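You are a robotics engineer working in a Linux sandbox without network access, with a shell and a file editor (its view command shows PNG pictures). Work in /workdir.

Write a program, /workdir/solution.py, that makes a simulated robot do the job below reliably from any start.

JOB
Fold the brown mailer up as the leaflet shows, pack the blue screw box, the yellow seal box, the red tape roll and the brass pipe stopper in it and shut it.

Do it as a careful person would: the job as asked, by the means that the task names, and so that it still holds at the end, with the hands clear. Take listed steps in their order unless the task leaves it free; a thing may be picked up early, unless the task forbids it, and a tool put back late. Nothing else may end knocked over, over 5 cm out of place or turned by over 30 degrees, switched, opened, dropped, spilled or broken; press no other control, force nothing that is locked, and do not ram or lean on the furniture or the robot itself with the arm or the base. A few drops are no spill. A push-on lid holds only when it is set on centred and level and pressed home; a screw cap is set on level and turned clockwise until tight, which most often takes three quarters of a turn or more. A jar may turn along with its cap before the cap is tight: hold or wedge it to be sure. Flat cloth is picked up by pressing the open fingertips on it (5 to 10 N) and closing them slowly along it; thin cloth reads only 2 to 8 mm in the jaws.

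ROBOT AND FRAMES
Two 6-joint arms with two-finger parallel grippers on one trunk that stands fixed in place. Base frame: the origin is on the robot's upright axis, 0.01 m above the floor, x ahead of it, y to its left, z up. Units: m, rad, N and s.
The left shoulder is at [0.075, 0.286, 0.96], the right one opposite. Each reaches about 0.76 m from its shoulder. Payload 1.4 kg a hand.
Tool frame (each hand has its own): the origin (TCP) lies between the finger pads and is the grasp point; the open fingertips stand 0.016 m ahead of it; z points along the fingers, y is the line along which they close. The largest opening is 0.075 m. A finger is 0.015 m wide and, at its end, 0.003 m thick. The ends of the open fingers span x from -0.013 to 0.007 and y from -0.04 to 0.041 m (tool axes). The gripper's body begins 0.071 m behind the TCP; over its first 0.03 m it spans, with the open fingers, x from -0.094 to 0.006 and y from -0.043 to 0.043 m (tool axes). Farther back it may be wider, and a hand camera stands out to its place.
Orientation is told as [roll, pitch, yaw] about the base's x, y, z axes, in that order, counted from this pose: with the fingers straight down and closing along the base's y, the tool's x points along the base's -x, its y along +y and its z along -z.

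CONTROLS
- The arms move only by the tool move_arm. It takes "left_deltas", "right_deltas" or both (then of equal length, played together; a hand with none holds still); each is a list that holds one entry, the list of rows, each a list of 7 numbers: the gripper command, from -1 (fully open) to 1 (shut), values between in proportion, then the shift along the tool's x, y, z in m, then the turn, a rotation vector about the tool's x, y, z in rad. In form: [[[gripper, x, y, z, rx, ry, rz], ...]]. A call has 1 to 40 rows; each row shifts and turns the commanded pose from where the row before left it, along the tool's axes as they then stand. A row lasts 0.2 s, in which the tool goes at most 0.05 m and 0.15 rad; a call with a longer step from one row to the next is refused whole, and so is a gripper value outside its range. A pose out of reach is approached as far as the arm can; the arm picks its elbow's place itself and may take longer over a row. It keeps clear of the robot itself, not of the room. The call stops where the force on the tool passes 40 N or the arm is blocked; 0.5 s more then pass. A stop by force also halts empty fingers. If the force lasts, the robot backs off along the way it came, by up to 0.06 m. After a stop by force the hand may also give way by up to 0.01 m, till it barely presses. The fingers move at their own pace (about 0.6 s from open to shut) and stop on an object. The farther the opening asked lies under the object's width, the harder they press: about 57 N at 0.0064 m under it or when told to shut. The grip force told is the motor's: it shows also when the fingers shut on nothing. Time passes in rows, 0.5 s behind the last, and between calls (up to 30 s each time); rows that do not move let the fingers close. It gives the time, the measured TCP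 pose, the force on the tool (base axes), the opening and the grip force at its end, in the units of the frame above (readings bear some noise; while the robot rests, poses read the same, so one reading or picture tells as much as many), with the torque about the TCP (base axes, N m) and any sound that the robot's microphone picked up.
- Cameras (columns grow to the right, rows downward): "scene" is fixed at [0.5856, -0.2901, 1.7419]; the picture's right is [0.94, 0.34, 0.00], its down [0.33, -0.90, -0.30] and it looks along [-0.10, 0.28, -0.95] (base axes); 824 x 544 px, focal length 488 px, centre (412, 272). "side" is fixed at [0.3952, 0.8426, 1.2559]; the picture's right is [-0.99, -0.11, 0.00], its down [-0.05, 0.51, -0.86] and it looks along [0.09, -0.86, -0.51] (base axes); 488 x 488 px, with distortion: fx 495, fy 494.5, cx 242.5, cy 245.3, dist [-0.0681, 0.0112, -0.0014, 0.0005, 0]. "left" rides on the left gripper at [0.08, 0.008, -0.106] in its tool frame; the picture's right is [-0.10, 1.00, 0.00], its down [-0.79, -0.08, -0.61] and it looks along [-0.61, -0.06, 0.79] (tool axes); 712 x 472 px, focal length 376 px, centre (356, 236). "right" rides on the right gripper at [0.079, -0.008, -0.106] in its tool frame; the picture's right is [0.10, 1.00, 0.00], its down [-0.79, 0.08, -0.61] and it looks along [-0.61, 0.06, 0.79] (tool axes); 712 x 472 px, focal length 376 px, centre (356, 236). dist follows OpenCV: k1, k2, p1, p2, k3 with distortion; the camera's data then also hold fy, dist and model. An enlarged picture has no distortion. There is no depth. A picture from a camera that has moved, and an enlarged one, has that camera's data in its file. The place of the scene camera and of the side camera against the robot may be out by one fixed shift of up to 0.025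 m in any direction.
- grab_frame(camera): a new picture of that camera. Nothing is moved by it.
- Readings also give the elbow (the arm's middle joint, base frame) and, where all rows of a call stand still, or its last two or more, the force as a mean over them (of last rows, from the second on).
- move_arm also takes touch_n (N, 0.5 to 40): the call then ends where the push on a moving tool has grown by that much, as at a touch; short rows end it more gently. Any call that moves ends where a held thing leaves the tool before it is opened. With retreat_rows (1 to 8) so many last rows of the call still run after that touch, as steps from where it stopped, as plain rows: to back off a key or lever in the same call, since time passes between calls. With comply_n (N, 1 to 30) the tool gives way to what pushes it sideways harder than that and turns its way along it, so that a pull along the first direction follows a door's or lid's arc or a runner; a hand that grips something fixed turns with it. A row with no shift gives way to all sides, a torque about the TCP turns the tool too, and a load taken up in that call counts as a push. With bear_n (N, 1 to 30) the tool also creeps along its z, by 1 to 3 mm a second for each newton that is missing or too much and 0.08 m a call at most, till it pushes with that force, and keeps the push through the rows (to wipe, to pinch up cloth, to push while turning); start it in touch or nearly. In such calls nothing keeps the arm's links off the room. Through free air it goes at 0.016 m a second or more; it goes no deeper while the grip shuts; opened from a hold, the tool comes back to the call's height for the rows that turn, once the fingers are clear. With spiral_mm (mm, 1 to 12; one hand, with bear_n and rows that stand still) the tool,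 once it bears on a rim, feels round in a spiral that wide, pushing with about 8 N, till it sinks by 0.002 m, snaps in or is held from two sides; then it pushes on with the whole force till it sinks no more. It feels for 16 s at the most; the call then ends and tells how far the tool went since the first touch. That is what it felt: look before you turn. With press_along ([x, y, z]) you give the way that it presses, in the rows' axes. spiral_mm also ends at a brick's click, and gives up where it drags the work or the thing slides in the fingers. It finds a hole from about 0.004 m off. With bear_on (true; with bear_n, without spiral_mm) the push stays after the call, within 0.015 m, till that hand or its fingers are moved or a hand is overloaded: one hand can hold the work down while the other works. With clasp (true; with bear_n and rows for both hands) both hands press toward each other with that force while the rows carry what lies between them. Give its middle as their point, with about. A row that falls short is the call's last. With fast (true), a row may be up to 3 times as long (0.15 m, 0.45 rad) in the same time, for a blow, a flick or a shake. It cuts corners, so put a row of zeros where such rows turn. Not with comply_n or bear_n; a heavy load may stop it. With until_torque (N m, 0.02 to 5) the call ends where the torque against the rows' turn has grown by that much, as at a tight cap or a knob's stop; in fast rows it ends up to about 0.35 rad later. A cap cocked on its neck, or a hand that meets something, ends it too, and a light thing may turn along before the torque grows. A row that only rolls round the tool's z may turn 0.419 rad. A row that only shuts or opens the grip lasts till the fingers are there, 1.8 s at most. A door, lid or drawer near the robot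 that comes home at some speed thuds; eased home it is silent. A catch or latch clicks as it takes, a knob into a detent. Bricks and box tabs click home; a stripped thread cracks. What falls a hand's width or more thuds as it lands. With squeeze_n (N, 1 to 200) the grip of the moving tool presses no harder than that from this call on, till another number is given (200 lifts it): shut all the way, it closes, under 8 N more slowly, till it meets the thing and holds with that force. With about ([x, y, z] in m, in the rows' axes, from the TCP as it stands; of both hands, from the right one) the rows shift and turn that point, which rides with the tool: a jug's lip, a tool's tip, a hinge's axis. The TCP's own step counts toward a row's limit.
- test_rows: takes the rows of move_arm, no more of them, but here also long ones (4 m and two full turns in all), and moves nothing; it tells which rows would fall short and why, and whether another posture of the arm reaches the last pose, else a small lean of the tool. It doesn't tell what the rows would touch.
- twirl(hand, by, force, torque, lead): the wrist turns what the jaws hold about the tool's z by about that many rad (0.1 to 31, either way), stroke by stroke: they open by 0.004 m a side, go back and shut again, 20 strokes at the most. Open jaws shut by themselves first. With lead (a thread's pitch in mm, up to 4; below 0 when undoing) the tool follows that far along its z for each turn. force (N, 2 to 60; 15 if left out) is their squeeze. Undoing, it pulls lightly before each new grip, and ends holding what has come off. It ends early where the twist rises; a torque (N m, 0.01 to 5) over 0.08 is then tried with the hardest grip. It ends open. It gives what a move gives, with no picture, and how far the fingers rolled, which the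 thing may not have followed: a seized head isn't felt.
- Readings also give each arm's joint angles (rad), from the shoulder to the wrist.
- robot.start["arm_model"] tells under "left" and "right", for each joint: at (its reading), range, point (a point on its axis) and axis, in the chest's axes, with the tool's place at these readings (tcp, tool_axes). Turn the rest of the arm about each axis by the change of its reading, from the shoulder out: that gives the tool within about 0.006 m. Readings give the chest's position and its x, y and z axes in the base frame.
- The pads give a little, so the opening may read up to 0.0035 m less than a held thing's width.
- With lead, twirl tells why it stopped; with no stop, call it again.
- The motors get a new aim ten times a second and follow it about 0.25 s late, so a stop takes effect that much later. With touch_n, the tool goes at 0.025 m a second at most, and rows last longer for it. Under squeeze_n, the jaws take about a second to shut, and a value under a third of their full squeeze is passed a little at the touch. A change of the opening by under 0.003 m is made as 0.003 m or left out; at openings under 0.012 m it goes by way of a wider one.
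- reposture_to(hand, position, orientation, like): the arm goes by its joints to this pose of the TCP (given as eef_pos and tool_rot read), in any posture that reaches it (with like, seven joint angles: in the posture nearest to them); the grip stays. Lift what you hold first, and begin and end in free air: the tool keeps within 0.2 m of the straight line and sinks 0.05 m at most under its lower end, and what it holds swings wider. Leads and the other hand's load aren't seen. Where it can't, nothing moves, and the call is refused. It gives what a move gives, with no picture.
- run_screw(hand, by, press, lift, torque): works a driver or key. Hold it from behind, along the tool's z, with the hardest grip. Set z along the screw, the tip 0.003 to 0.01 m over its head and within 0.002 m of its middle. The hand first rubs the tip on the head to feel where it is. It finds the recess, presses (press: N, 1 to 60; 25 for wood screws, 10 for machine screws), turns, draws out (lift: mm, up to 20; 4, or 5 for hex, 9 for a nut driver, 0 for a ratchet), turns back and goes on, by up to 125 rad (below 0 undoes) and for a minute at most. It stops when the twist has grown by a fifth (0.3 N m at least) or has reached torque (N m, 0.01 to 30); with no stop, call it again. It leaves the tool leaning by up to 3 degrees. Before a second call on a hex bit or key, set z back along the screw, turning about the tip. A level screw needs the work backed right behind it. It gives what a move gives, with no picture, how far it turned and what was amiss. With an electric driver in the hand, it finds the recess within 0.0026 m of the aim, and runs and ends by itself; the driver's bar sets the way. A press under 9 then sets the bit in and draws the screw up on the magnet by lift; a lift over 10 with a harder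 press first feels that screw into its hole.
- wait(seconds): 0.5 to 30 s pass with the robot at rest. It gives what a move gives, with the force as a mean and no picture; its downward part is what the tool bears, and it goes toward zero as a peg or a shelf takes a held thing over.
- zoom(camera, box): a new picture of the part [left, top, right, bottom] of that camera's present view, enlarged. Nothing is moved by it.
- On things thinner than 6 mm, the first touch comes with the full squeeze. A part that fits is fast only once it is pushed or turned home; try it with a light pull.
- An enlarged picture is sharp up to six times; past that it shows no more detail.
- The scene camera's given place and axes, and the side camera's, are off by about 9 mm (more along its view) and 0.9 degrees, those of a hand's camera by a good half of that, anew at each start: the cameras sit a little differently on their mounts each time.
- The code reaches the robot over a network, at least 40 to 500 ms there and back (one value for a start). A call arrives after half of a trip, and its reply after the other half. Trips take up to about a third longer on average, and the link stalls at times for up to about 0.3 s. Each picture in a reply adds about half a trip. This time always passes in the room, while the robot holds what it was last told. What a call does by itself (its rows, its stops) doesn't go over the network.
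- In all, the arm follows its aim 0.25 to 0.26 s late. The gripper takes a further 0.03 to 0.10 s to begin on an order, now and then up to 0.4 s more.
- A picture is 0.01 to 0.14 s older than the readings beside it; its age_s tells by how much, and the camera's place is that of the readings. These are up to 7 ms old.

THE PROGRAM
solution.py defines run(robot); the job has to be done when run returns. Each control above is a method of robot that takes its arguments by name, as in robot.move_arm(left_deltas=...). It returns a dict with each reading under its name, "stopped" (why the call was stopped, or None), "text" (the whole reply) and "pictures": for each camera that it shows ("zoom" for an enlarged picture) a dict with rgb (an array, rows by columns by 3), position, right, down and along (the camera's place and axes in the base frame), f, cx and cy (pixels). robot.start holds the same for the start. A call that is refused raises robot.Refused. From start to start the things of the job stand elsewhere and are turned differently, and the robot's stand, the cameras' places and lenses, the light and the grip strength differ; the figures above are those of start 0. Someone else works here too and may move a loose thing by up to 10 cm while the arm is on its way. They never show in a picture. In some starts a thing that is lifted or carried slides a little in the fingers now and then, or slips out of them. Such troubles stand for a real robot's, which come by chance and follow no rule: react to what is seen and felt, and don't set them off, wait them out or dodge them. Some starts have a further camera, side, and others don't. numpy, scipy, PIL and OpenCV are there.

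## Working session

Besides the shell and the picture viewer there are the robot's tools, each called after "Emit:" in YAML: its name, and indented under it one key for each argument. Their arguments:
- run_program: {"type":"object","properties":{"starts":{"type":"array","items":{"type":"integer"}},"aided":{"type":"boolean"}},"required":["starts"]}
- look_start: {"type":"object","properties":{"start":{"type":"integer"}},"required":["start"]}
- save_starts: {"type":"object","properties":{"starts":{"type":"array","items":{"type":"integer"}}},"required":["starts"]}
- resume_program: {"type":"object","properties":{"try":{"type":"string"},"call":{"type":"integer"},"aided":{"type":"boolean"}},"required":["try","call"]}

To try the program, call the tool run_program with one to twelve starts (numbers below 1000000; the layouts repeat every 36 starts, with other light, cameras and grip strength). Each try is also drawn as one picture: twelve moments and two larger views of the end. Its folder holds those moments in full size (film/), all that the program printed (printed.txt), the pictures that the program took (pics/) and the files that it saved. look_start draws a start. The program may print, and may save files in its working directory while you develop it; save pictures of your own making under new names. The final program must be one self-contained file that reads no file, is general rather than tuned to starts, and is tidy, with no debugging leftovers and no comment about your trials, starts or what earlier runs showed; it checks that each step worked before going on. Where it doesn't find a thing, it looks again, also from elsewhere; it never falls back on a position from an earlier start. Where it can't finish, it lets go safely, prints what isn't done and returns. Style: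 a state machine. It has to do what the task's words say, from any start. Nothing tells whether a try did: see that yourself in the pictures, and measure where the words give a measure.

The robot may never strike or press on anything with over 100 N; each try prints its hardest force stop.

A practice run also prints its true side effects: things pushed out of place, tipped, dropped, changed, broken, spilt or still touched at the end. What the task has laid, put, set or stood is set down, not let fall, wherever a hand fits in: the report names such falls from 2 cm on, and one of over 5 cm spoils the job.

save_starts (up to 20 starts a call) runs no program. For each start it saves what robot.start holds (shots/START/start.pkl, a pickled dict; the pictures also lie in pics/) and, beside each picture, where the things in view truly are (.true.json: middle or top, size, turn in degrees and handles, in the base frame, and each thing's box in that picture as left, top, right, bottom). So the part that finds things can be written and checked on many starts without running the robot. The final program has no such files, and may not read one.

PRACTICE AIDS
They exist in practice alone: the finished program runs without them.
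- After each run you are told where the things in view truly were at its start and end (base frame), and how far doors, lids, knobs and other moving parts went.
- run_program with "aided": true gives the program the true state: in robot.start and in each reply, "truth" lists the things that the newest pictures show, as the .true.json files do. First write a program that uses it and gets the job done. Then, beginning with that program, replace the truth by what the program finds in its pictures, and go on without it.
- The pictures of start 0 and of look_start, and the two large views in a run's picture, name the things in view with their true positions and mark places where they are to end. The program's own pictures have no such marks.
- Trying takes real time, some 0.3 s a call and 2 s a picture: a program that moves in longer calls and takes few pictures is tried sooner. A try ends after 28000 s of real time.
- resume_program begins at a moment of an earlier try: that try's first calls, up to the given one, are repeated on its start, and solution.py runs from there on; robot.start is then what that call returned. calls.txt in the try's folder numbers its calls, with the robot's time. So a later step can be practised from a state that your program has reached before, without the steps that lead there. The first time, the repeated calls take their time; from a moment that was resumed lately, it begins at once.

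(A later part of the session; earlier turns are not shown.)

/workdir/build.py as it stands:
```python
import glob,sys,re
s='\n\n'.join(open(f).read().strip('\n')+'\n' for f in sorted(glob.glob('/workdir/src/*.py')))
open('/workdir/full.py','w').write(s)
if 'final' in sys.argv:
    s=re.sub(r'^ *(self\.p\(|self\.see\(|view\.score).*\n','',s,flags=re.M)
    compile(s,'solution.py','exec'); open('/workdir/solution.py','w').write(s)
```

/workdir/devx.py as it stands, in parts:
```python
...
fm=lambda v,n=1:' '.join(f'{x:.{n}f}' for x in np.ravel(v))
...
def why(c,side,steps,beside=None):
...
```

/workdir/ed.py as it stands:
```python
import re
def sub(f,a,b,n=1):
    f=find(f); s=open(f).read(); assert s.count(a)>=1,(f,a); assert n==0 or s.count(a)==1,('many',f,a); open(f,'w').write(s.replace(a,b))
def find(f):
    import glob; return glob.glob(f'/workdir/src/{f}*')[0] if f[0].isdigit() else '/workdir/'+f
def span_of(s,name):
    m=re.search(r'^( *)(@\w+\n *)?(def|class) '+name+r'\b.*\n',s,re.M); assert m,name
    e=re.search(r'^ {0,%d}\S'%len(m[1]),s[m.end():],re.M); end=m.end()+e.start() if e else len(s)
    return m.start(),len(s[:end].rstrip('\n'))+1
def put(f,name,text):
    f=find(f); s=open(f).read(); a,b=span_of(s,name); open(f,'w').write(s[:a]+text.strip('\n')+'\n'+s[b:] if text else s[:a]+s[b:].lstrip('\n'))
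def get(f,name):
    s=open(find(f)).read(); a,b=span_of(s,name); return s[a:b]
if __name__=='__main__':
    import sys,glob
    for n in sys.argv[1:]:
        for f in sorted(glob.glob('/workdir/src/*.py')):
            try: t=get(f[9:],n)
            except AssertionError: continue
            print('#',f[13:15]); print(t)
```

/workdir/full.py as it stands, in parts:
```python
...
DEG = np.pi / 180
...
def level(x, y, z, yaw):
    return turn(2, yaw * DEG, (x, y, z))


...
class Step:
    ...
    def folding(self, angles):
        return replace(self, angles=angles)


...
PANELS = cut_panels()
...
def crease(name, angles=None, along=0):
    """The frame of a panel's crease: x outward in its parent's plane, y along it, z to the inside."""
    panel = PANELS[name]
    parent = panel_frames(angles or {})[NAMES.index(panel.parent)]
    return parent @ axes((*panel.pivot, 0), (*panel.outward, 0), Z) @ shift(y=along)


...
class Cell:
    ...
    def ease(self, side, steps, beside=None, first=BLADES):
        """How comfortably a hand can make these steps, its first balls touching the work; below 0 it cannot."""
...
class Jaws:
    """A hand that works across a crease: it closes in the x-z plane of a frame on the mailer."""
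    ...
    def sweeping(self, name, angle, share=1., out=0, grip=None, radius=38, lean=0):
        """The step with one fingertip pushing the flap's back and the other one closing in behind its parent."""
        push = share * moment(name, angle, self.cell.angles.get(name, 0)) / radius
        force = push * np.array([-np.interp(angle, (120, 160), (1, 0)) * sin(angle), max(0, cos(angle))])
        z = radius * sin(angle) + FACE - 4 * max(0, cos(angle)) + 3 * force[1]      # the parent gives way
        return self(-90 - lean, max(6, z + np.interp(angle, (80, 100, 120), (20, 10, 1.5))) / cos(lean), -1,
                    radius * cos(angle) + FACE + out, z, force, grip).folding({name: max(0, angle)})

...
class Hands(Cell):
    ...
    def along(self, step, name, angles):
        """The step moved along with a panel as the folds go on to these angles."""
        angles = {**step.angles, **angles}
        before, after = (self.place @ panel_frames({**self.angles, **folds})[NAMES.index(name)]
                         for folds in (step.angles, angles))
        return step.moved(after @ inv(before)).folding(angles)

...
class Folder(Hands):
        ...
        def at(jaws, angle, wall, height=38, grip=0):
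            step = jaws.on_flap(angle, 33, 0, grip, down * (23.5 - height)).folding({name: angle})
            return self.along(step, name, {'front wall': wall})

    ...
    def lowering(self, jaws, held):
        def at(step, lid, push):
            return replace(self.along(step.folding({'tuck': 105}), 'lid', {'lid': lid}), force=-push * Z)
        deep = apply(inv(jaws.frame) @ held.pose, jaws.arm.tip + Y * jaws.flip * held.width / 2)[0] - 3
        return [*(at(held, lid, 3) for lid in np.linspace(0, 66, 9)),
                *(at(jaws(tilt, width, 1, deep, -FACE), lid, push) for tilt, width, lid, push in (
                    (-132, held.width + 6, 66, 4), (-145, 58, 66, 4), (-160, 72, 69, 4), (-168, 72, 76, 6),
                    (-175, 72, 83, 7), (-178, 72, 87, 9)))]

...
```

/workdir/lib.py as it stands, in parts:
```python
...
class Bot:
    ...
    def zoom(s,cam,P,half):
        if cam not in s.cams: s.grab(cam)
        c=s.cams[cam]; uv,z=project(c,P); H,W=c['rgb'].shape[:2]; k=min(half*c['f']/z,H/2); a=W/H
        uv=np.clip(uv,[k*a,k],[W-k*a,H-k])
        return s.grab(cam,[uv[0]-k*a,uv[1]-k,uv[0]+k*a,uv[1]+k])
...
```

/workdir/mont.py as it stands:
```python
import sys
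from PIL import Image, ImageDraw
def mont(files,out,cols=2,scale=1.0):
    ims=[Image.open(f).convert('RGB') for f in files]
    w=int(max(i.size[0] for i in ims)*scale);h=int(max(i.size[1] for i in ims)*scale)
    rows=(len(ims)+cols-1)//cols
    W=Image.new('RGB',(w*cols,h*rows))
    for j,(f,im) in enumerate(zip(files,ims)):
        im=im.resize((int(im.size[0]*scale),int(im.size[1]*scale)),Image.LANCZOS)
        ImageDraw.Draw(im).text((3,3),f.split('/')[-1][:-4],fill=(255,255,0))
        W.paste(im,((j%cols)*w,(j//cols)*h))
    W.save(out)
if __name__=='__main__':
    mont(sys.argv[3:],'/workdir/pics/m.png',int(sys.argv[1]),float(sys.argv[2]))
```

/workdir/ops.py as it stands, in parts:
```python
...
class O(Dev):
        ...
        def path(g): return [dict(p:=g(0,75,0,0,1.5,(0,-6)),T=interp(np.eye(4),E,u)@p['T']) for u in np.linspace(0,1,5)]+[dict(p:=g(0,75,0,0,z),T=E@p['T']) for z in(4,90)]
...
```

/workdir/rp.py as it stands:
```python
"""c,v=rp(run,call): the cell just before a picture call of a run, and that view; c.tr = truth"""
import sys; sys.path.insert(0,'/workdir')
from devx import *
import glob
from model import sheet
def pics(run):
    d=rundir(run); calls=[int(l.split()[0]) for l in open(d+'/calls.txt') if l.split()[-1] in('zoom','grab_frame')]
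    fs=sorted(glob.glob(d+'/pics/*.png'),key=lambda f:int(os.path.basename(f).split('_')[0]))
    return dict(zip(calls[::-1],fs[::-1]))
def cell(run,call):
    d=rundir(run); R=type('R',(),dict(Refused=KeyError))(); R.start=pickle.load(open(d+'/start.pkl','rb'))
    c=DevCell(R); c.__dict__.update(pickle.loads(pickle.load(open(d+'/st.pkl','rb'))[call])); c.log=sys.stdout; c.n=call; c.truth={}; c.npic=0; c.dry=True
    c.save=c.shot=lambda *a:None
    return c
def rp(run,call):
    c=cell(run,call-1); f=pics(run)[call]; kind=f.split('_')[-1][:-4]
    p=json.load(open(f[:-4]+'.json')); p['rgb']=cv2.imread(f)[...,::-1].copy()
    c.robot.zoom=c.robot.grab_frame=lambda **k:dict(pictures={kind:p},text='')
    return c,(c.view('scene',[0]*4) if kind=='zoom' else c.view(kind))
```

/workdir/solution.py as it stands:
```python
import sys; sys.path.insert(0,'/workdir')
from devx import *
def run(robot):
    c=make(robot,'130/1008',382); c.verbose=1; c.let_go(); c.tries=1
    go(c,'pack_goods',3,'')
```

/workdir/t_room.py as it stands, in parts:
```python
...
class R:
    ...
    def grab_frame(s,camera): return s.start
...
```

```bash
cd /workdir && ./sl 133_start1008 fold_right_wing 100 150
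```

```text
== 454 fold_right_wing
V8 c455 0.83/287 d -1 -0 0 0 | 
bring 374 95 -90 -> 370 50 -80 0.16
tow 1 left 0 0.61
 c457 take in -2.5 -0.2 41.3 out -0.1 41.3 a-0.3 w2.4 F -0 -1 2
 c459 draw in -13.2 50.9 94.5 out 30.2 94.7 a0.2 w44.0 F -0 -1 -1
V9 c461 0.80/280 d -3 1 0 1 | 
choose right 1 -48 82 57 108 ease 0.17 | -1 20 -55 -56
 c463 take in -0.3 1.9 41.9 out 2.3 41.9 a-0.4 w2.6 F 1 0 11
 c465 fold_wing in -32.1 -0.4 7.5 out -32.2 0.5 a-90.5 w7.0 F 1 0 1
S10 c466 sweep rlw172 @1 1 -1 y-1 t0
 c468 free_wing in 55.9 -1.0 39.0 out 56.0 -19.0 a-89.8 w58.0 F 0 0 -0
== 470 fold_tuck
V11 c473 0.80/280 d -1 -0 0 -0 | 
choose right -1 46 45 57 175 ease 0.21 | -1 30 -55 -56
 c475 take in -2.5 2.5 45.1 out 0.1 45.0 a-0.7 w2.6 F 0 -1 17
 c477 take in 33.9 -0.8 1.0 out 33.9 -1.0 a-90.2 w2.0 F -0 -2 1
 c478 crease_tuck in 7.4 -0.1 33.6 out 9.3 33.1 a-14.1 w2.0 F 2 -0 1
S12 c480 tuck rlw102 tf75 @1 0 -1 y-0 t0
 c481 crease_tuck in 50.3 -0.7 74.7 out 80.3 42.6 a-46.9 w44.0 F -1 -0 -1
== 484 shut_box
V13 c486 0.85/288 d 1 -1 -0 -0 | tf43
bring 369 53 -80 -> 360 50 -98 0.24
tow 1 left 0 0.48
 c488 take in -0.2 -0.6 42.1 out 2.2 42.1 a0.1 w2.4 F 0 -0 -0
 c491 draw in -4.4 -9.9 94.9 out 37.2 94.9 a-0.0 w43.6 F 0 0 0
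V14 c493 0.87/286 d -3 -2 -0 0 | tf43
choose left -1 48 -82 57 108 ease 0.23 | 1 -20 55 -56 | -1 36 25 57
 c495 take in -0.5 -4.3 42.4 out 2.1 42.4 a-0.2 w2.6 F 0 -2 16
 c497 fold_wing in -33.1 -2.0 7.9 out -33.1 -0.1 a-90.1 w8.0 F -1 -1 0
S15 c498 sweep llw172 tf43 @-0 -0 -1 y-0 t0
tuck -1 36 0.23
 c503 shut_lid in -14.8 -1.2 34.0 out -40.6 -12.5 a-119.0 w53.2 F 9 1 0
 c504 shut_lid in -15.2 -1.6 33.5 out -37.2 -4.3 a-120.2 w43.8 F 11 -0 1
S16 c506 V llw172 l3 rlw102 tf115 @2 1 0 y2 t1
  c507 STOP stopped in row 2 (right hand): the held thing left the tool; the commanded pose is now the measured one
 c508 shut_lid in -14.6 -0.5 35.2 out -36.4 -0.8 a-121.1 w42.0 F 6 -0 2
 c509 free_wing in 56.9 -0.5 38.8 out 57.2 -19.4 a-89.7 w58.2 F 0 -1 1
 c510 shut_lid in -78.4 -3.4 98.3 out -65.3 58.2 a-71.9 w42.2 F 3 0 0
S17 c511 lower [5.  0.8 5.1] llw103 l58 rlw102 tf106 @1 6 -1 y2 t0
 c512 shut_lid in -104.8 -10.9 138.3 out -106.7 66.9 a-91.5 w71.4 F 13 -2 1
S18 c513 lower l91 rlw102 tf88 @6 4 -1 y1 t0
== 514 seat_lid
V19 c517 0.86/232 d 6 2 0 1 | llw103 tf88
choose left -1 0 0 -30 65 ease 0.35
 c519 press_lid in -28.7 1.0 -1.8 out 31.3 -1.5 a0.3 w60.0 F -1 0 15
S20 c521 home [ 1.2  1.1 -1.7] [  0.9  -0.2 -15.7] llw103 l91 rlw102 tf88 @1 2 -1 y-1 t0
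V21 c524 0.54/142 d -0 -0 -0 -0 | llw103 tf88
V22 c524 0.55/149 d 0 0 -0 -0 | llw103 tf88
V23 c524 0.54/167 d -0 -0 -0 -0 | llw103 tf88
V24 c524 0.61/170 d -0 -0 -0 -0 | llw103 tf88
V25 c524 0.58/151 d 1 1 -0 0 | llw103 tf88
V26 c524 0.83/219 d -0 -0 -0 -0 | llw103 tf88
```

```bash
cd /workdir && cat > peek.py <<'E'
import cv2, numpy as np
def run(robot):
    s=robot.start
    print(s.get('stopped'), *[f"{k} {np.round(s[k],3)}" for k in s if k.startswith(('right_','left_')) and k.endswith(('pos','rot','width','force'))])
    T={}
    for cam in ('scene','side','left','right'):
        try: r=robot.grab_frame(camera=cam)
        except Exception as e: continue
        p=r['pictures'][cam]
        if cam in('scene','side'):
            m=[t for t in r['truth'] if t['name'].startswith('brown mailer')][0]
            d=np.array(m.get('centre') or m.get('top'))+[0,0,.05]-p['position']; z=d@p['along']; u=p['cx']+p['f']*(d@p['right'])/z; v=p['cy']+p['f']*(d@p['down'])/z; k=.18*p['f']/z
            r=robot.zoom(camera=cam,box=[max(0,u-k),max(0,v-k),u+k,v+k]); p=r['pictures']['zoom']
        T.update({t['name']:t for t in r['truth']})
        cv2.imwrite(f'k_{cam}.png',p['rgb'][...,::-1])
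    print({k[13:]:t.get('now') for k,t in T.items() if any(w in k for w in('lid','tuck','back wall','front wall'))},T.get('brown mailer'))
E
cp peek.py solution.py
```

```text
(no output)
```

Emit:
resume_program:
  try: "129_start1008"
  call: 461
  aided: true

```text
start 1008: the program ran to its end; ended at 1571 s after 6 calls; force stops 0; side effects: order box lid is still touched; order box flap is still touched; picture: runs/134_start1008/film.png
truly, at the start (base frame, m): brown mailer middle [0.387, 0.088, 0.747], turned -18.0 degrees; blue screw box middle [0.653, -0.206, 0.758], turned -65.0 degrees; brown mailer inside top [0.388, 0.092, 0.749], turned -18.0 degrees; yellow seal box middle [0.685, -0.127, 0.758], turned -65.0 degrees; red tape roll middle [0.57, -0.169, 0.758], turned -69.0 degrees; brass pipe stopper middle [0.589, -0.241, 0.76], turned -69.0 degrees; brown mailer left outer wall middle [0.267, 0.126, 0.747], turned to -0.0 degrees (shut 90.0, open 0.0); brown mailer left front ear middle [0.251, 0.039, 0.747], turned to -0.0 degrees (shut 90.0, open 0.0); brown mailer left wall top middle [0.232, 0.137, 0.747], turned to 0.0 degrees (shut 90.0, open 0.0); brown mailer front wall middle [0.36, 0.004, 0.747], turned to 0.0 degrees (shut 90.0, open 0.0); brown mailer left back ear middle [0.304, 0.206, 0.747], turned to 0.0 degrees (shut 90.0, open 0.0); brown mailer back wall middle [0.414, 0.173, 0.747], turned to -0.0 degrees (shut 90.0, open 0.0); brown mailer left inner wall middle [0.199, 0.148, 0.747], turned to 0.0 degrees (shut 90.0, open 0.0); brown mailer right outer wall middle [0.507, 0.05, 0.747], turned to -0.0 degrees (shut 90.0, open 0.0); brown mailer left lid wing middle [0.339, 0.288, 0.747], turned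 to 0.0 degrees (shut 90.0, open 0.0); brown mailer right front ear middle [0.47, -0.03, 0.747], turned to -0.0 degrees (shut 90.0, open 0.0)
truly, at the end (base frame, m): brown mailer middle [0.37, 0.047, 0.747], turned -96.0 degrees; blue screw box middle [0.396, 0.088, 0.757], turned -6.0 degrees; red tape roll middle [0.347, 0.016, 0.757], turned -29.0 degrees; brass pipe stopper middle [0.349, 0.095, 0.759], turned -66.0 degrees; brown mailer tuck flap middle [0.326, 0.051, 0.85], turned to 103.7 degrees (shut 90.0, open 0.0); brown mailer lid middle [0.381, 0.045, 0.844], turned to 52.9 degrees (shut 90.0, open 0.0); brown mailer right lid wing middle [0.359, -0.03, 0.826], turned to 101.9 degrees (shut 90.0, open 0.0); brown mailer right wall top middle [0.361, -0.043, 0.812], turned to 88.7 degrees (shut 90.0, open 0.0); brown mailer left wall top middle [0.38, 0.136, 0.812], turned to 90.0 degrees (shut 90.0, open 0.0); brown mailer left lid wing middle [0.375, 0.123, 0.826], turned to 103.3 degrees (shut 90.0, open 0.0); brown mailer front wall middle [0.314, 0.052, 0.779], turned to 90.1 degrees (shut 90.0, open 0.0); brown mailer right inner wall middle [0.361, -0.039, 0.78], turned to 90.6 degrees (shut 90.0, open 0.0); brown mailer right outer wall middle [0.361, -0.046, 0.78], turned to 89.6 degrees (shut 90.0, open 0.0); brown mailer left outer wall middle [0.38, 0.14, 0.78], turned to 89.6 degrees (shut 90.0, open 0.0); brown mailer left inner wall middle [0.379, 0.132, 0.78], turned to 89.3 degrees (shut 90.0, open 0.0); brown mailer back wall middle [0.426, 0.041, 0.78], turned to 91.1 degrees (shut 90.0, open 0.0)
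truly, parts that move: brown mailer left outer wall turns from 90 (shut) to 0 (open) degrees: -0 at the start, -0.1 to 90.5 on the way, 89.6 at the end; brown mailer left front ear turns from 90 (shut) to 0 (open) degrees: -0 at the start, -24.2 to 159.5 on the way, 89.5 at the end; brown mailer left wall top turns from 90 (shut) to 0 (open) degrees: 0 at the start, -2.7 to 91.7 on the way, 90 at the end; brown mailer front wall turns from 90 (shut) to 0 (open) degrees: 0 at the start, 0 to 146.8 on the way, 90.1 at the end; brown mailer left back ear turns from 90 (shut) to 0 (open) degrees: 0 at the start, 0 to 161.5 on the way, 89.5 at the end; brown mailer back wall turns from 90 (shut) to 0 (open) degrees: -0 at the start, -0.2 to 91.1 on the way, 91.1 at the end; brown mailer left inner wall turns from 90 (shut) to 0 (open) degrees: 0 at the start, 0 to 138.2 on the way, 89.3 at the end; brown mailer right outer wall turns from 90 (shut) to 0 (open) degrees: -0 at the start, -0.1 to 90.4 on the way, 89.6 at the end
stopped in row 10 (right hand): the held thing left the tool; the commanded pose is now the measured one left_eef_pos [0.432 0.19  0.873] left_tool_rot [-0.019  0.765  1.417] left_ft_force [-1.1  0.4  0.5] left_width 0.058 left_grasp_force 0.1 right_eef_pos [0.335 0.022 0.884] right_tool_rot [-0.175 -0.659  1.494] right_ft_force [-0.6 -0.7  1.6] right_width 0.036 right_grasp_force 2.4
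{'tuck flap': 103.7, 'lid': 52.9, 'right lid wing': 101.9, 'left lid wing': 103.3, 'front wall': 90.1, 'back wall': 91.1} {'name': 'brown mailer', 'centre': [0.37, 0.047, 0.747], 'size': [0.186, 0.113, 0.003], 'yaw': -96.0, 'tilt': 0, 'foot_top_z': [0.746, 0.749]}
```

```bash
cd /workdir && python3 mont.py 2 .8 runs/134_start1008/k_*.png
```

```text
(no output)
```

View /workdir/pics/m.png

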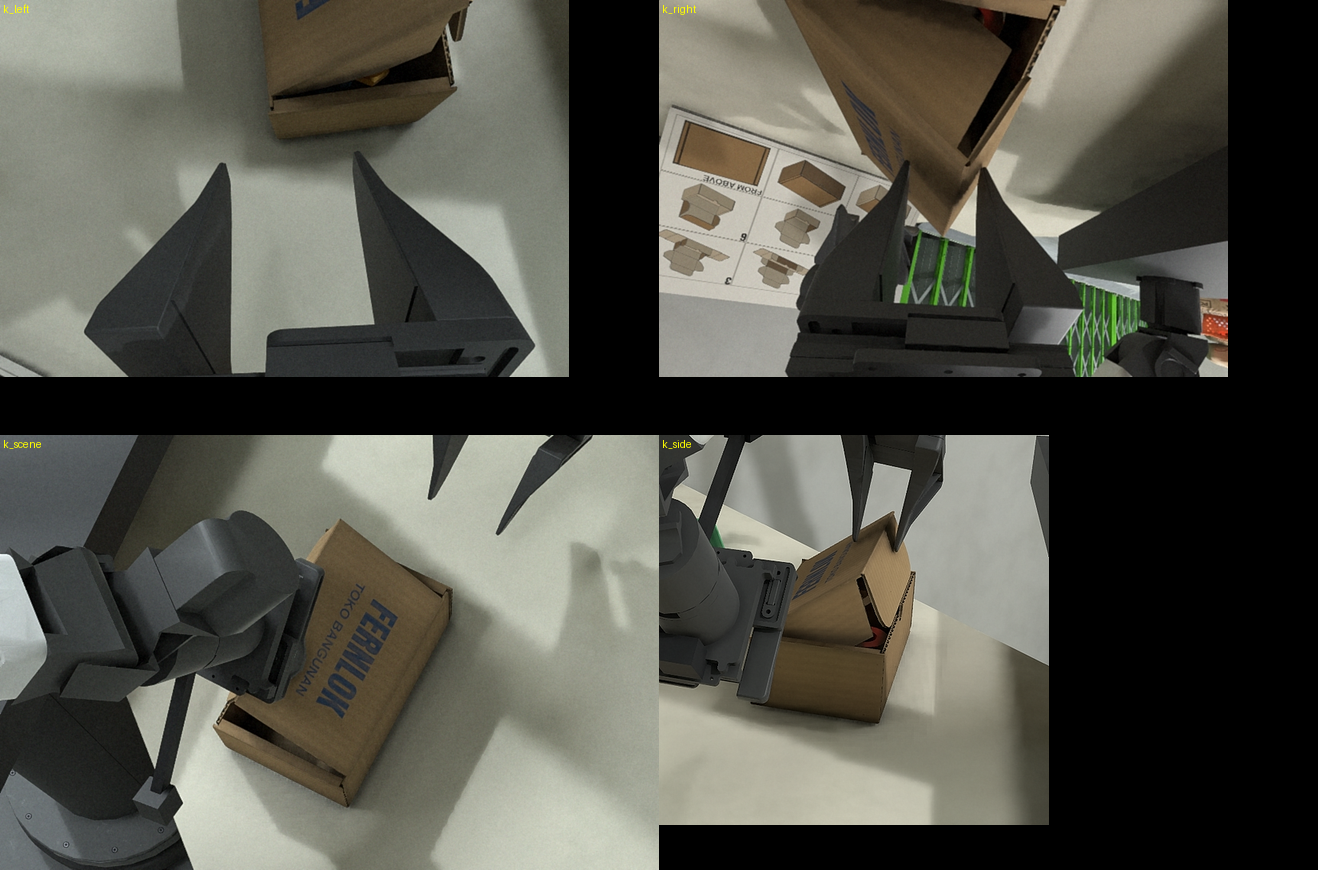

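```bash
cd /workdir && python3 - <<'E'
from ed import *
sub('70',"""        return [*(at(held, lid, 3) for lid in np.linspace(0, 66, 9)),""",
"""        return [*(at(replace(held, width=held.width - 5 * (lid > 35)), lid, 3)      # the fold creeps out of the fingers
                  for lid in np.linspace(0, 66, 9)),""")
E
./rs 133/1008 484 shut_box 1 "" "c.verbose=1"; python3 ed.py views overhead hover find_angle clearance moment crease dwell
```

```text
# 50
    def views(self, point, radius):
        """Pictures of what lies about a point: by the scene camera, then by each hand from above."""
        self.park(*SIDES)
        yield self.overhead(point, radius)
        for side in SIDES:
            if self.hover(side, point, 200):
                view = self.view(side)
                self.park(side)
                yield view

# 50
    def overhead(self, point, radius):
        """An enlarged picture from the scene camera of what lies within radius of a point."""
        picture = self.robot.start['pictures']['scene']
        size = np.array(picture['rgb'].shape[1::-1])
        x, y, depth = apply(inv(self.scene_error @ camera_pose(picture)), point)
        half = size / size[1] * min(radius * picture['f'] / depth, size[1] / 2 - 1)
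        middle = np.clip([picture['cx'], picture['cy']] + picture['f'] * np.array([x, y]) / depth, half, size - half)
        return self.view('scene', [*middle - half, *middle + half])

# 50
    def hover(self, side, point, lowest):
        """Takes a hand to where its camera looks down on a point; tells whether there is such a place."""
        shoulder = self.arms[side].shoulder
        away = (point - shoulder) * [1, 1, 0]
        for height, farthest in product((lowest, lowest + 50), (470, 420, 370)):
            x, y, _ = shoulder + unit(away) * np.clip(norm(away) - .8 * height + 35, 250, farthest)
            step = Step(level(x, y, self.height + height, heading(axes(X, away, Z))) @ turn(1, np.pi), OPEN)
            if self.ease(side, [step], first=0) > .05:
                self.travel(side, step)
                return True
        return False

# 40
def find_angle(view, place, angles, name, choices):
    """Of the choices, the fold angle at which the picture shows most of the rims that move with it."""
    def score(angle):
        rims = Rims(view, place, {**angles, name: angle})
        return dot(np.minimum(rims.search(view, 5)[1], .6) - .15, rims.worth) if len(rims.panel) else 0
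    return max(choices, key=score)

# 50
    def clearance(self, side, q, step, first=0):
        """The least distance of the arm's balls from other things and, from the first on, from table and mailer."""
        centres, radii = self.arms[side].balls(q, step.width)
        frames = (self.place if step.place is None else step.place) @ panel_frames({**self.angles, **step.angles})
        nearest = np.minimum(card_distance(frames, centres), centres[..., 2] - self.place[2, 3])
        return min((nearest - radii)[..., first:].min(), (self.clutter(centres) - radii).min())

# 30
def moment(name, angle, rest=0):
    """The N mm that it takes to bend a crease on from its rest to this angle."""
    length = np.ptp(dot(np.array(PANELS[name].outline), PANELS[name].outward[::-1]))
    return 2.8 * length * (angle - max(rest, rest_after(angle - 15))) * DEG

# 30
def crease(name, angles=None, along=0):
    """The frame of a panel's crease: x outward in its parent's plane, y along it, z to the inside."""
    panel = PANELS[name]
    parent = panel_frames(angles or {})[NAMES.index(panel.parent)]
    return parent @ axes((*panel.pivot, 0), (*panel.outward, 0), Z) @ shift(y=along)

# 50
    def dwell(self, seconds=7):
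        """Holds still while a bent crease takes its set."""
        if trouble := self.call('wait', seconds=seconds)['stopped']:
            for arm in self.arms.values():
                arm.order = arm.read
            raise Setback(trouble)
```

Emit:
resume_program:
  try: "133_start1008"
  call: 484
  aided: true

```text
start 1008: the program ran to its end; ended at 1634 s after 43 calls; force stops 1, the hardest at 47 N; side effects: none; picture: runs/135_start1008/film.png
truly, at the start (base frame, m): brown mailer middle [0.387, 0.088, 0.747], turned -18.0 degrees; blue screw box middle [0.653, -0.206, 0.758], turned -65.0 degrees; brown mailer inside top [0.388, 0.092, 0.749], turned -18.0 degrees; yellow seal box middle [0.685, -0.127, 0.758], turned -65.0 degrees; red tape roll middle [0.57, -0.169, 0.758], turned -69.0 degrees; brass pipe stopper middle [0.589, -0.241, 0.76], turned -69.0 degrees; brown mailer left outer wall middle [0.267, 0.126, 0.747], turned to -0.0 degrees (shut 90.0, open 0.0); brown mailer left front ear middle [0.251, 0.039, 0.747], turned to -0.0 degrees (shut 90.0, open 0.0); brown mailer left wall top middle [0.232, 0.137, 0.747], turned to 0.0 degrees (shut 90.0, open 0.0); brown mailer front wall middle [0.36, 0.004, 0.747], turned to 0.0 degrees (shut 90.0, open 0.0); brown mailer left back ear middle [0.304, 0.206, 0.747], turned to 0.0 degrees (shut 90.0, open 0.0); brown mailer back wall middle [0.414, 0.173, 0.747], turned to -0.0 degrees (shut 90.0, open 0.0); brown mailer left inner wall middle [0.199, 0.148, 0.747], turned to 0.0 degrees (shut 90.0, open 0.0); brown mailer right outer wall middle [0.507, 0.05, 0.747], turned to -0.0 degrees (shut 90.0, open 0.0); brown mailer left lid wing middle [0.339,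 0.288, 0.747], turned to 0.0 degrees (shut 90.0, open 0.0); brown mailer right front ear middle [0.47, -0.03, 0.747], turned to -0.0 degrees (shut 90.0, open 0.0)
truly, at the end (base frame, m): brown mailer middle [0.362, 0.041, 0.747], turned -98.0 degrees; blue screw box middle [0.635, -0.202, 0.758], turned -62.0 degrees; brown mailer inside top [0.366, 0.04, 0.749], turned -98.0 degrees; yellow seal box middle [0.382, -0.01, 0.757], turned -6.0 degrees; red tape roll middle [0.566, -0.163, 0.758], turned -70.0 degrees; brass pipe stopper middle [0.589, -0.236, 0.76], turned -75.0 degrees; brown mailer left wall top middle [0.375, 0.13, 0.812], turned to 89.0 degrees (shut 90.0, open 0.0); brown mailer left lid wing middle [0.37, 0.117, 0.824], turned to 103.2 degrees (shut 90.0, open 0.0); brown mailer tuck flap middle [0.299, 0.05, 0.868], turned to 44.9 degrees (shut 90.0, open 0.0); brown mailer left outer wall middle [0.376, 0.133, 0.78], turned to 89.6 degrees (shut 90.0, open 0.0); brown mailer right wall top middle [0.349, -0.049, 0.812], turned to 88.7 degrees (shut 90.0, open 0.0); brown mailer front wall middle [0.306, 0.049, 0.779], turned to 90.9 degrees (shut 90.0, open 0.0); brown mailer right lid wing middle [0.347, -0.035, 0.824], turned to 102.1 degrees (shut 90.0, open 0.0); brown mailer right outer wall middle [0.348, -0.052, 0.78], turned to 89.6 degrees (shut 90.0, open 0.0); brown mailer lid middle [0.371, 0.039, 0.843], turned to 54.7 degrees (shut 90.0, open 0.0); brown mailer right inner wall middle [0.349, -0.045, 0.78], turned to 90.7 degrees (shut 90.0, open 0.0)
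truly, parts that move: brown mailer left outer wall turns from 90 (shut) to 0 (open) degrees: -0 at the start, -0 to 89.6 on the way, 89.6 at the end; brown mailer left front ear turns from 90 (shut) to 0 (open) degrees: -0 at the start, -0 to 89.5 on the way, 89.5 at the end; brown mailer left wall top turns from 90 (shut) to 0 (open) degrees: 0 at the start, 0 to 90.1 on the way, 89 at the end; brown mailer front wall turns from 90 (shut) to 0 (open) degrees: 0 at the start, 0 to 91.2 on the way, 90.9 at the end; brown mailer left back ear turns from 90 (shut) to 0 (open) degrees: 0 at the start, 0 to 0 on the way, 0 at the end; brown mailer back wall turns from 90 (shut) to 0 (open) degrees: -0 at the start, -0 to 91.2 on the way, 91.2 at the end; brown mailer left inner wall turns from 90 (shut) to 0 (open) degrees: 0 at the start, 0 to 90.4 on the way, 90.4 at the end; brown mailer right outer wall turns from 90 (shut) to 0 (open) degrees: -0 at the start, -0 to 89.6 on the way, 89.6 at the end
Setback in seat_lid: the lid does not stay shut
```

```bash
cd /workdir && ./sl 135_start1008 shut_box 100 150 | tail -n +12 | head -14; for r in 107 115 124; do for d in runs/${r}_*; do echo $d $(grep -h '^S.* V \|^S.* lower \[' $d/log.txt | sed 's/ blue.*//; s/S[0-9]* c[0-9]*//; s/[lr]lw[0-9]*//g; s/@.*//; s/\[.*\]//'); done; done
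```

```text
tuck -1 36 0.24
 c503 shut_lid in -15.2 -1.8 33.8 out -40.7 -12.6 a-118.8 w53.0 F 9 2 -0
 c504 shut_lid in -16.3 -2.6 33.6 out -38.5 -4.6 a-120.2 w44.2 F 8 -1 3
S3 c506 V llw172 l5 rlw102 tf115 @2 1 2 y3 t3 yellow:46 28 8/2/3
  c507 STOP stopped in row 2 (right hand): the held thing left the tool; the commanded pose is now the measured one
 c508 shut_lid in -14.6 -2.5 33.2 out -36.3 -3.3 a-120.8 w42.4 F 9 0 -1
 c509 free_wing in 56.1 0.1 38.6 out 56.3 -20.0 a-89.8 w58.6 F -0 -0 0
  c510 STOP stopped in row 9 (right hand): the held thing left the tool; the commanded pose is now the measured one
 c511 shut_lid in -74.9 -4.2 90.8 out -63.1 55.3 a-71.7 w37.4 F 4 -2 -0
S4 c512 lower [0.9 1.4 1.6] llw103 l58 rlw102 tf103 @1 12 -1 y2 t0 yellow:45 27 10/3/0
  c513 STOP stopped in row 1 (right hand): the held thing left the tool; the commanded pose is now the measured one
 c514 shut_lid in -97.4 -10.1 144.6 out -100.4 72.4 a-92.4 w72.2 F 24 -6 3
S5 c515 lower l87 rlw102 tf40 @8 8 -1 y1 t0 yellow:46 27 10/3/0
== 516 seat_lid
runs/107_start25 V liw87 lwt92 l2 tf115 lower lwt92 l49 tf115
runs/107_start26 V liw88 l3 tf115 lower l51 tf115
runs/107_start27 V l4 tf115 lower l51 tf115
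runs/107_start29 V l2 tf115 lower l54 tf114
runs/107_start31 V liw88 l4 rwt92 tf115 lower l55 riw87 rwt92 tf113
runs/107_start32 V liw87 lwt92 l3 tf115 lower lwt92 l50 tf115
runs/107_start34 V l3 tf115 lower l56 tf114
runs/107_start35
runs/107_start57 V l4 tf115 lower l55 tf115
runs/115_start109 V l3 tf115 lower l52 tf115
runs/115_start112
runs/115_start113 V liw88 l3 tf115 lower l52 tf115
runs/115_start115 V l4 tf115 lower l54 tf115
runs/115_start119 V liw88 lwt92 l3 tf115 lower lwt92 l53 tf115
runs/115_start124 V l4 tf115 lower l53 tf114
runs/115_start131 V liw88 l4 tf115 lower l53 tf115
runs/115_start132 V l2 tf115 lower l55 tf115
runs/115_start136 V l3 tf115 lower l51 tf115
runs/115_start35 V l4 tf115 lower l53 tf114
runs/124_start112 V l3 tf115 lower l51 tf115
runs/124_start206 V l3 tf115 lower l52 tf114
runs/124_start217 V l2 tf115 lower l54 riw88 tf115
runs/124_start230
runs/124_start258 V l2 tf115 lower l54 riw88 tf114
```

```bash
cd /workdir && ./sl 135_start1008 seat_lid 100 150 | head -8; grep STOP runs/135*/log.txt | cut -c1-140; for r in 107 115 124 133; do for d in runs/${r}_*; do echo ${d#runs/} $(sed -n '/^tuck /,/seat_lid/p' $d/log.txt | grep -h '^S\|STOP' | sed 's/ \(blue\|yellow\|red\|brass\).*//; s/S[0-9]* c[0-9]*//; s/[lr]\(lw\|iw\|wt\)[0-9]*//g; s/.*STOP.*row \([0-9]*\).*/STOP\1/; s/lower/|/'); done; done; grep -h '^grip blue' runs/1{07,15,24,30,33}_*/log.txt | cut -d' ' -f9 | tr '\n' ' '
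```

```text
== 516 seat_lid
V6 c519 0.61/170 d 10 -2 0 -1 | llw103 l49 rlw102 tf55
choose left -1 0 0 -30 65 ease 0.35
 c521 press_lid in -28.0 -4.3 4.4 out 31.6 4.9 a0.5 w59.6 F 2 1 24
S7 c523 home [ 1.8 -4.1  3.9] [ -1.7  -1.2 -22.1] llw103 l88 rlw102 tf26 @0 10 -1 y1 t0 yellow:47 27 10/2/0
V8 c526 0.66/175 d 1 5 0 1 | llw103 l55 rlw102 tf45
V9 c526 0.78/206 d -0 5 0 1 | llw103 l55 rlw102 tf45
V10 c526 0.59/158 d -0 5 -0 1 | llw103 l55 rlw102 tf45
  c507 STOP stopped in row 2 (right hand): the held thing left the tool; the commanded pose is now the measured one
  c510 STOP stopped in row 9 (right hand): the held thing left the tool; the commanded pose is now the measured one
  c513 STOP stopped in row 1 (right hand): the held thing left the tool; the commanded pose is now the measured one
107_start25 V l2 tf115 @7 9 1 y1 t1 | [2.7 2.4 2.8] l49 tf115 @7 10 1 y1 t0 STOP4 | l91 tf88 @14 0 1 y-1 t0
107_start26 V l3 tf115 @1 6 2 y2 t1 | [1.8 0.3 0.8] l51 tf115 @1 7 1 y2 t0 STOP1 | l91 tf88 @7 1 1 y1 t0
107_start27 V l4 tf115 @8 9 1 y0 t1 | [3. 1.4 3.4] l51 tf115 @8 9 -0 y0 t0 | l91 tf88 @11 6 -0 y-2 t0
107_start29 V l2 tf115 @3 2 -1 y0 t1 STOP11 | [5.5 1. 3.6] l54 tf114 @3 3 -2 y0 t0 | l91 tf88 @11 -1 -2 y-1 t0
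107_start31 V l4 tf115 @2 11 -2 y1 t1 STOP13 | [3. 1.3 2.9] l55 tf113 @4 16 -3 y1 t0 | l91 tf88 @10 7 -3 y-1 t0
107_start32 V l3 tf115 @3 -7 -2 y2 t1 | [ 1.3 1. -0.1] l50 tf115 @2 -6 -3 y2 t0 STOP4 | l92 tf88 @7 -9 -3 y-0 t0
107_start34 V l3 tf115 @-4 7 -1 y2 t1 STOP5 | [5.5 2.5 5.7] l56 tf114 @-5 9 -2 y2 t0 | l91 tf88 @2 7 -2 y1 t0
107_start35
107_start57 V l4 tf115 @12 9 0 y-1 t1 | [ 3.4 -0.5 2.4] l55 tf115 @11 10 -1 y-1 t0 | l91 tf88 @14 12 -1 y-0 t0
115_start109 V l3 tf115 @0 2 -1 y1 t1 STOP4 | [3.5 0.7 3.3] l52 tf115 @-1 2 -2 y1 t0 | l91 tf88 @1 2 -2 y1 t0
115_start112
115_start113 V l3 tf115 @2 1 -1 y1 t0 STOP5 | [2.4 1.3 3.4] l52 tf115 @2 1 -1 y2 t0 | l91 tf88 @9 -4 -1 y1 t0
115_start115 V l4 tf115 @1 1 -0 y1 t1 STOP3 STOP3 STOP3 STOP5 | [ 3.7 -0.4 2. ] l54 tf115 @-1 -1 -0 y0 t0 | l91 tf88 @7 -3 -0 y-1 t0
115_start119 V l3 tf115 @3 0 -1 y2 t1 STOP8 | [ 5.2 -1. 2.2] l53 tf115 @2 0 -2 y2 t0 | l91 tf88 @8 -2 -2 y1 t0
115_start124 V l4 tf115 @2 1 -0 y2 t1 STOP7 | [ 3.2 -1.1 1. ] l53 tf114 @-0 3 -1 y2 t0 | l91 tf88 @8 -4 -1 y-0 t0
115_start131 V l4 tf115 @5 4 -0 y2 t1 | [2.7 4.4 3.8] l53 tf115 @5 4 -1 y2 t0 | l91 tf88 @11 -3 -1 y1 t0
115_start132 V l2 tf115 @5 1 -1 y2 t0 STOP1 | [ 4.3 -0.9 4.7] l55 tf115 @4 3 -2 y2 t0 | l91 tf88 @14 2 -2 y2 t0
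115_start136 V l3 tf115 @2 2 -1 y1 t1 | [3.6 0.6 3.5] l51 tf115 @1 2 -2 y1 t0 | l91 tf88 @2 2 -2 y1 t0
115_start35 V l4 tf115 @3 1 2 y2 t2 STOP13 | [4.2 2.2 4. ] l53 tf114 @0 2 -0 y2 t0 | l91 tf88 @9 -5 -0 y0 t0
124_start112 V l3 tf115 @5 0 -0 y2 t0 | [ 1.3 -0.1 -0.3] l51 tf115 @3 2 -0 y1 t0 | l91 tf88 @7 1 -0 y1 t0
124_start206 V l3 tf115 @-1 1 -1 y2 t1 STOP13 | [2.6 2.4 2.6] l52 tf114 @0 3 -2 y1 t0 | l91 tf88 @8 -6 -2 y0 t0
124_start217 V l2 tf115 @0 -1 -1 y1 t1 STOP7 | [ 5.4 -1. 3.1] l54 tf115 @-1 -0 -2 y1 t0 | l91 tf88 @8 -0 -2 y2 t0
124_start230
124_start258 V l2 tf115 @2 -3 0 y2 t1 STOP12 | [5.7 0.6 2.3] l54 tf114 @2 -0 -2 y2 t0 | l91 tf88 @8 -1 -2 y1 t0
133_start1008 V l3 tf115 @2 1 0 y2 t1 STOP2 | [5. 0.8 5.1] l58 tf106 @1 6 -1 y2 t0 | l91 tf88 @6 4 -1 y1 t0
31.3 31.0 31.5 31.6 31.5 31.3 31.2 31.3 31.5 31.3 31.4 31.5 31.4 31.4 55.1 55.2 31.5 31.5 31.4 31.6 31.3 31.4 31.4 31.4 
```

```bash
cd /workdir && python3 - <<'E'
from ed import *
sub('70',"""        return [*(at(replace(held, width=held.width - 5 * (lid > 35)), lid, 3)      # the fold creeps out of the fingers
                  for lid in np.linspace(0, 66, 9)),""","""        return [*(at(held, lid, 3) for lid in np.linspace(0, 66, 9)),""")
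E
python3 build.py; cat > /tmp/b.py <<'E'
import sys; sys.path.insert(0,'/workdir')
from rp import *
c=cell('135/1008',493); c.tries=0; c.things={}; c.leaflet=None
a=c.arms['left']; print(a.low/DEG,a.high/DEG, c.angles)
print(PANELS['left wing'].outline, PANELS['tuck'].outline)
def table(x,y,yaw,verbose=0):
    c.place=level(x,y,c.height,yaw); out=[]
    for pitch in (42,48,54,60):
        j=Jaws(c,'left',crease('left wing',c.angles,22),-1,pitch)
        st=j.sweeping('left wing',170,grip=0)
        e=[]
        for L in (0,30,50,66):
            s=c.along(st.folding({'left wing':170,'tuck':112}),'lid',{'lid':L}); e.append(c.ease('left',[s]))
            if verbose: print(pitch,L,why(c,'left',[s]))
        out.append(fm(np.array(e)*100,0))
    print(x,y,yaw,' | '.join(out))
table(360,50,-98,1)
for x in (340,360,390,420):
  for y in (10,50,90):
    for yaw in (-86,-98,-110): table(x,y,yaw)
E
python3 /tmp/b.py; grep -h 'bring' runs/1{15,24}_*/log.txt | awk '$NF<1 && $8<-88' | cut -d'>' -f2 | sort | uniq -c | sort -rn | head -12
```

```text
[-148.  -88.    2.  -88.    2. -118.] [173. 118. 175.  88. 178. 118.] {'left inner wall': 90.0, 'right inner wall': 90.0, 'left back ear': 90, 'right back ear': 90, 'front wall': 90, 'left front ear': 90, 'right front ear': 90, 'back wall': 90, 'right outer wall': 90, 'right wall top': 90.0, 'left outer wall': 90, 'left wall top': 90.0, 'right wing': 103.2, 'tuck': 43}
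[(-82, 224), (-137.7, 204.5), (-137.7, 170.5), (-128.5, 156), (-119, 144), (-109.5, 135), (-100, 128.5), (-91, 125), (-82, 123.7)] [(77.3, 231.3), (77.3, 269), (75.7, 277), (71.4, 283.4), (65, 287.8), (57, 289.3), (-57, 289.3), (-65, 287.8), (-71.4, 283.4), (-75.7, 277), (-77.3, 269), (-77.3, 231.3)]
42 0 lee 0.54(J6+@0) trunk 107 oth 107 clut 958 card 15:l/18@0 q 38 102 42 42 88 38 102 42 42 88
42 30 lee 0.54(J6+@0o) trunk 116 oth 116 clut 958 card 15:l/18@0 q 26 132 -7 41 88 26 132 -7 41 88
42 50 lee 0.50(J3+@0) trunk 96 oth 96 clut 958 card 15:l/18@0 q 31 146 -46 41 88 31 146 -46 41 88
42 66 lee 0.10(J4-@0o) trunk 54 oth 54 clut 958 card 15:low/31@0 q 45 151 -81 40 89 45 151 -81 40 89
48 0 lee 0.50(J6+@0) trunk 109 oth 109 clut 958 card 11:l/18@0 q 36 101 43 48 90 36 101 43 48 90
48 30 lee 0.50(J6+@0o) trunk 119 oth 119 clut 958 card 11:l/18@0 q 22 134 -6 48 90 22 134 -6 48 90
48 50 lee 0.44(J3+@0) trunk 90 oth 90 clut 958 card 11:l/18@0 q 27 149 -47 48 90 27 149 -47 48 90
48 66 lee 0.04(J4-@0o) trunk 38 oth 38 clut 958 card 11:low/31@0 q 43 155 -84 48 90 43 155 -84 48 90
54 0 lee 0.46(J6+@0) trunk 111 oth 111 clut 958 card 6:l/18@0 q 34 101 44 54 92 34 101 44 54 92
54 30 lee 0.46(J6+@0o) trunk 121 oth 121 clut 958 card 6:l/18@0 q 18 136 -5 55 93 18 136 -5 55 93
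54 50 lee 0.39(J3+@0) trunk 84 oth 84 clut 958 card 6:l/18@0 q 23 152 -47 56 92 23 152 -47 56 92
54 66 lee -0.01(J4-@0o) trunk 25 oth 25 clut 958 card 6:l/18@0 q 42 158 -87 57 92 42 158 -87 57 92
60 0 lee 0.43(J6+@0) trunk 112 oth 112 clut 958 card 1:l/18@0 q 32 100 46 60 94 32 100 46 60 94
60 30 lee 0.42(J6+@0o) trunk 123 oth 123 clut 958 card 1:l/18@0 q 15 137 -4 63 95 15 137 -4 63 95
60 50 lee 0.35(J3+@0) trunk 81 oth 81 clut 958 card 1:l/18@0 q 20 155 -46 65 94 20 155 -46 65 94
60 66 lee -0.05(J4-@0o) trunk 14 oth 14 clut 958 card 1:l/18@0 q 40 161 -89 66 93 40 161 -89 66 93
360 50 -98 54 54 50 10 | 50 50 44 4 | 29 29 29 -1 | 3 3 3 -5
340 10 -86 8 11 20 -133 | 8 10 18 -133 | 7 7 15 -131 | 3 3 3 -124
340 10 -98 37 37 39 -5 | 35 34 37 -107 | 29 29 29 -110 | 3 3 3 -111
340 10 -110 53 62 58 31 | 53 55 55 23 | 29 29 29 17 | 3 3 3 3
340 50 -86 26 26 22 -136 | 24 23 18 -140 | 22 20 14 -141 | 3 3 3 -140
340 50 -98 53 53 42 1 | 49 49 36 -6 | 29 29 29 -110 | 3 3 3 -115
340 50 -110 53 58 49 40 | 54 55 55 33 | 29 29 29 23 | 3 3 3 3
340 90 -86 44 44 22 -129 | 41 40 16 -137 | 29 29 12 -144 | 3 3 3 -149
340 90 -98 68 60 44 16 | 55 55 37 5 | 29 29 29 -5 | 3 3 3 -112
340 90 -110 44 56 43 33 | 48 55 53 34 | 29 29 29 29 | 3 3 3 3
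360 10 -86 10 13 21 -122 | 10 12 20 -122 | 9 10 17 -120 | 3 3 3 -115
360 10 -98 39 39 41 5 | 36 36 39 1 | 29 29 29 -2 | 3 3 3 -3
360 10 -110 46 61 57 39 | 47 55 55 31 | 29 29 29 25 | 3 3 3 3
360 50 -86 26 27 30 -123 | 25 25 25 -126 | 23 22 22 -128 | 3 3 3 -126
360 50 -98 54 54 50 10 | 50 50 44 4 | 29 29 29 -1 | 3 3 3 -5
360 50 -110 47 58 49 43 | 48 55 55 40 | 29 29 29 29 | 3 3 3 3
360 90 -86 44 44 30 -117 | 41 40 25 -124 | 29 29 20 -129 | 3 3 3 -132
360 90 -98 62 60 53 24 | 55 55 45 14 | 29 29 29 5 | 3 3 3 -2
360 90 -110 37 56 43 33 | 42 55 53 43 | 29 29 29 29 | 3 3 3 3
390 10 -86 12 16 23 -108 | 12 14 22 -108 | 12 13 20 -106 | 3 3 3 -4
390 10 -98 41 41 43 17 | 39 39 41 14 | 29 29 29 11 | 3 3 3 3
390 10 -110 35 61 55 50 | 36 55 55 43 | 29 29 29 29 | 3 3 3 3
390 50 -86 27 28 33 -108 | 26 26 31 -110 | 24 24 28 -111 | 3 3 3 -110
390 50 -98 55 55 55 23 | 51 52 51 17 | 29 29 29 12 | 3 3 3 3
390 50 -110 35 57 49 42 | 37 55 55 51 | 29 29 29 29 | 3 3 3 3
390 90 -86 44 43 42 -3 | 41 40 37 -107 | 29 29 29 -111 | 3 3 3 -113
390 90 -98 53 60 54 35 | 54 55 55 26 | 29 29 29 18 | 3 3 3 3
390 90 -110 26 56 43 33 | 32 55 53 44 | 29 29 29 29 | 3 3 3 3
420 10 -86 14 18 25 4 | 14 17 24 3 | 14 15 22 4 | 3 3 3 3
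420 10 -98 43 43 44 29 | 41 41 42 25 | 29 29 29 23 | 3 3 3 3
420 10 -110 21 60 55 51 | 22 55 55 53 | 23 29 29 29 | 3 3 3 3
420 50 -86 28 29 34 4 | 27 28 32 2 | 25 25 29 1 | 3 3 3 2
420 50 -98 45 57 55 34 | 45 53 52 29 | 29 29 29 24 | 3 3 3 3
420 50 -110 21 57 48 42 | 23 55 55 53 | 25 29 29 29 | 3 3 3 3
420 90 -86 43 43 44 10 | 41 40 42 5 | 29 29 29 2 | 3 3 3 0
420 90 -98 43 60 54 45 | 44 55 55 36 | 29 29 29 29 | 3 3 3 3
420 90 -110 12 56 43 33 | 18 55 53 44 | 23 29 29 29 | 3 3 3 3
      5  False 0.03
      4  False 0.02
      4  360 50 -98 0.19
      3  375 90 -96 0.18
      1  390 82 -98 0.26
      1  390 82 -98 0.21
      1  380 82 -98 0.22
      1  380 130 -98 0.17
      1  375 90 -96 0.21
      1  375 90 -96 0.17
      1  375 106 -102 0.13
      1  365 122 -90 0.07
```

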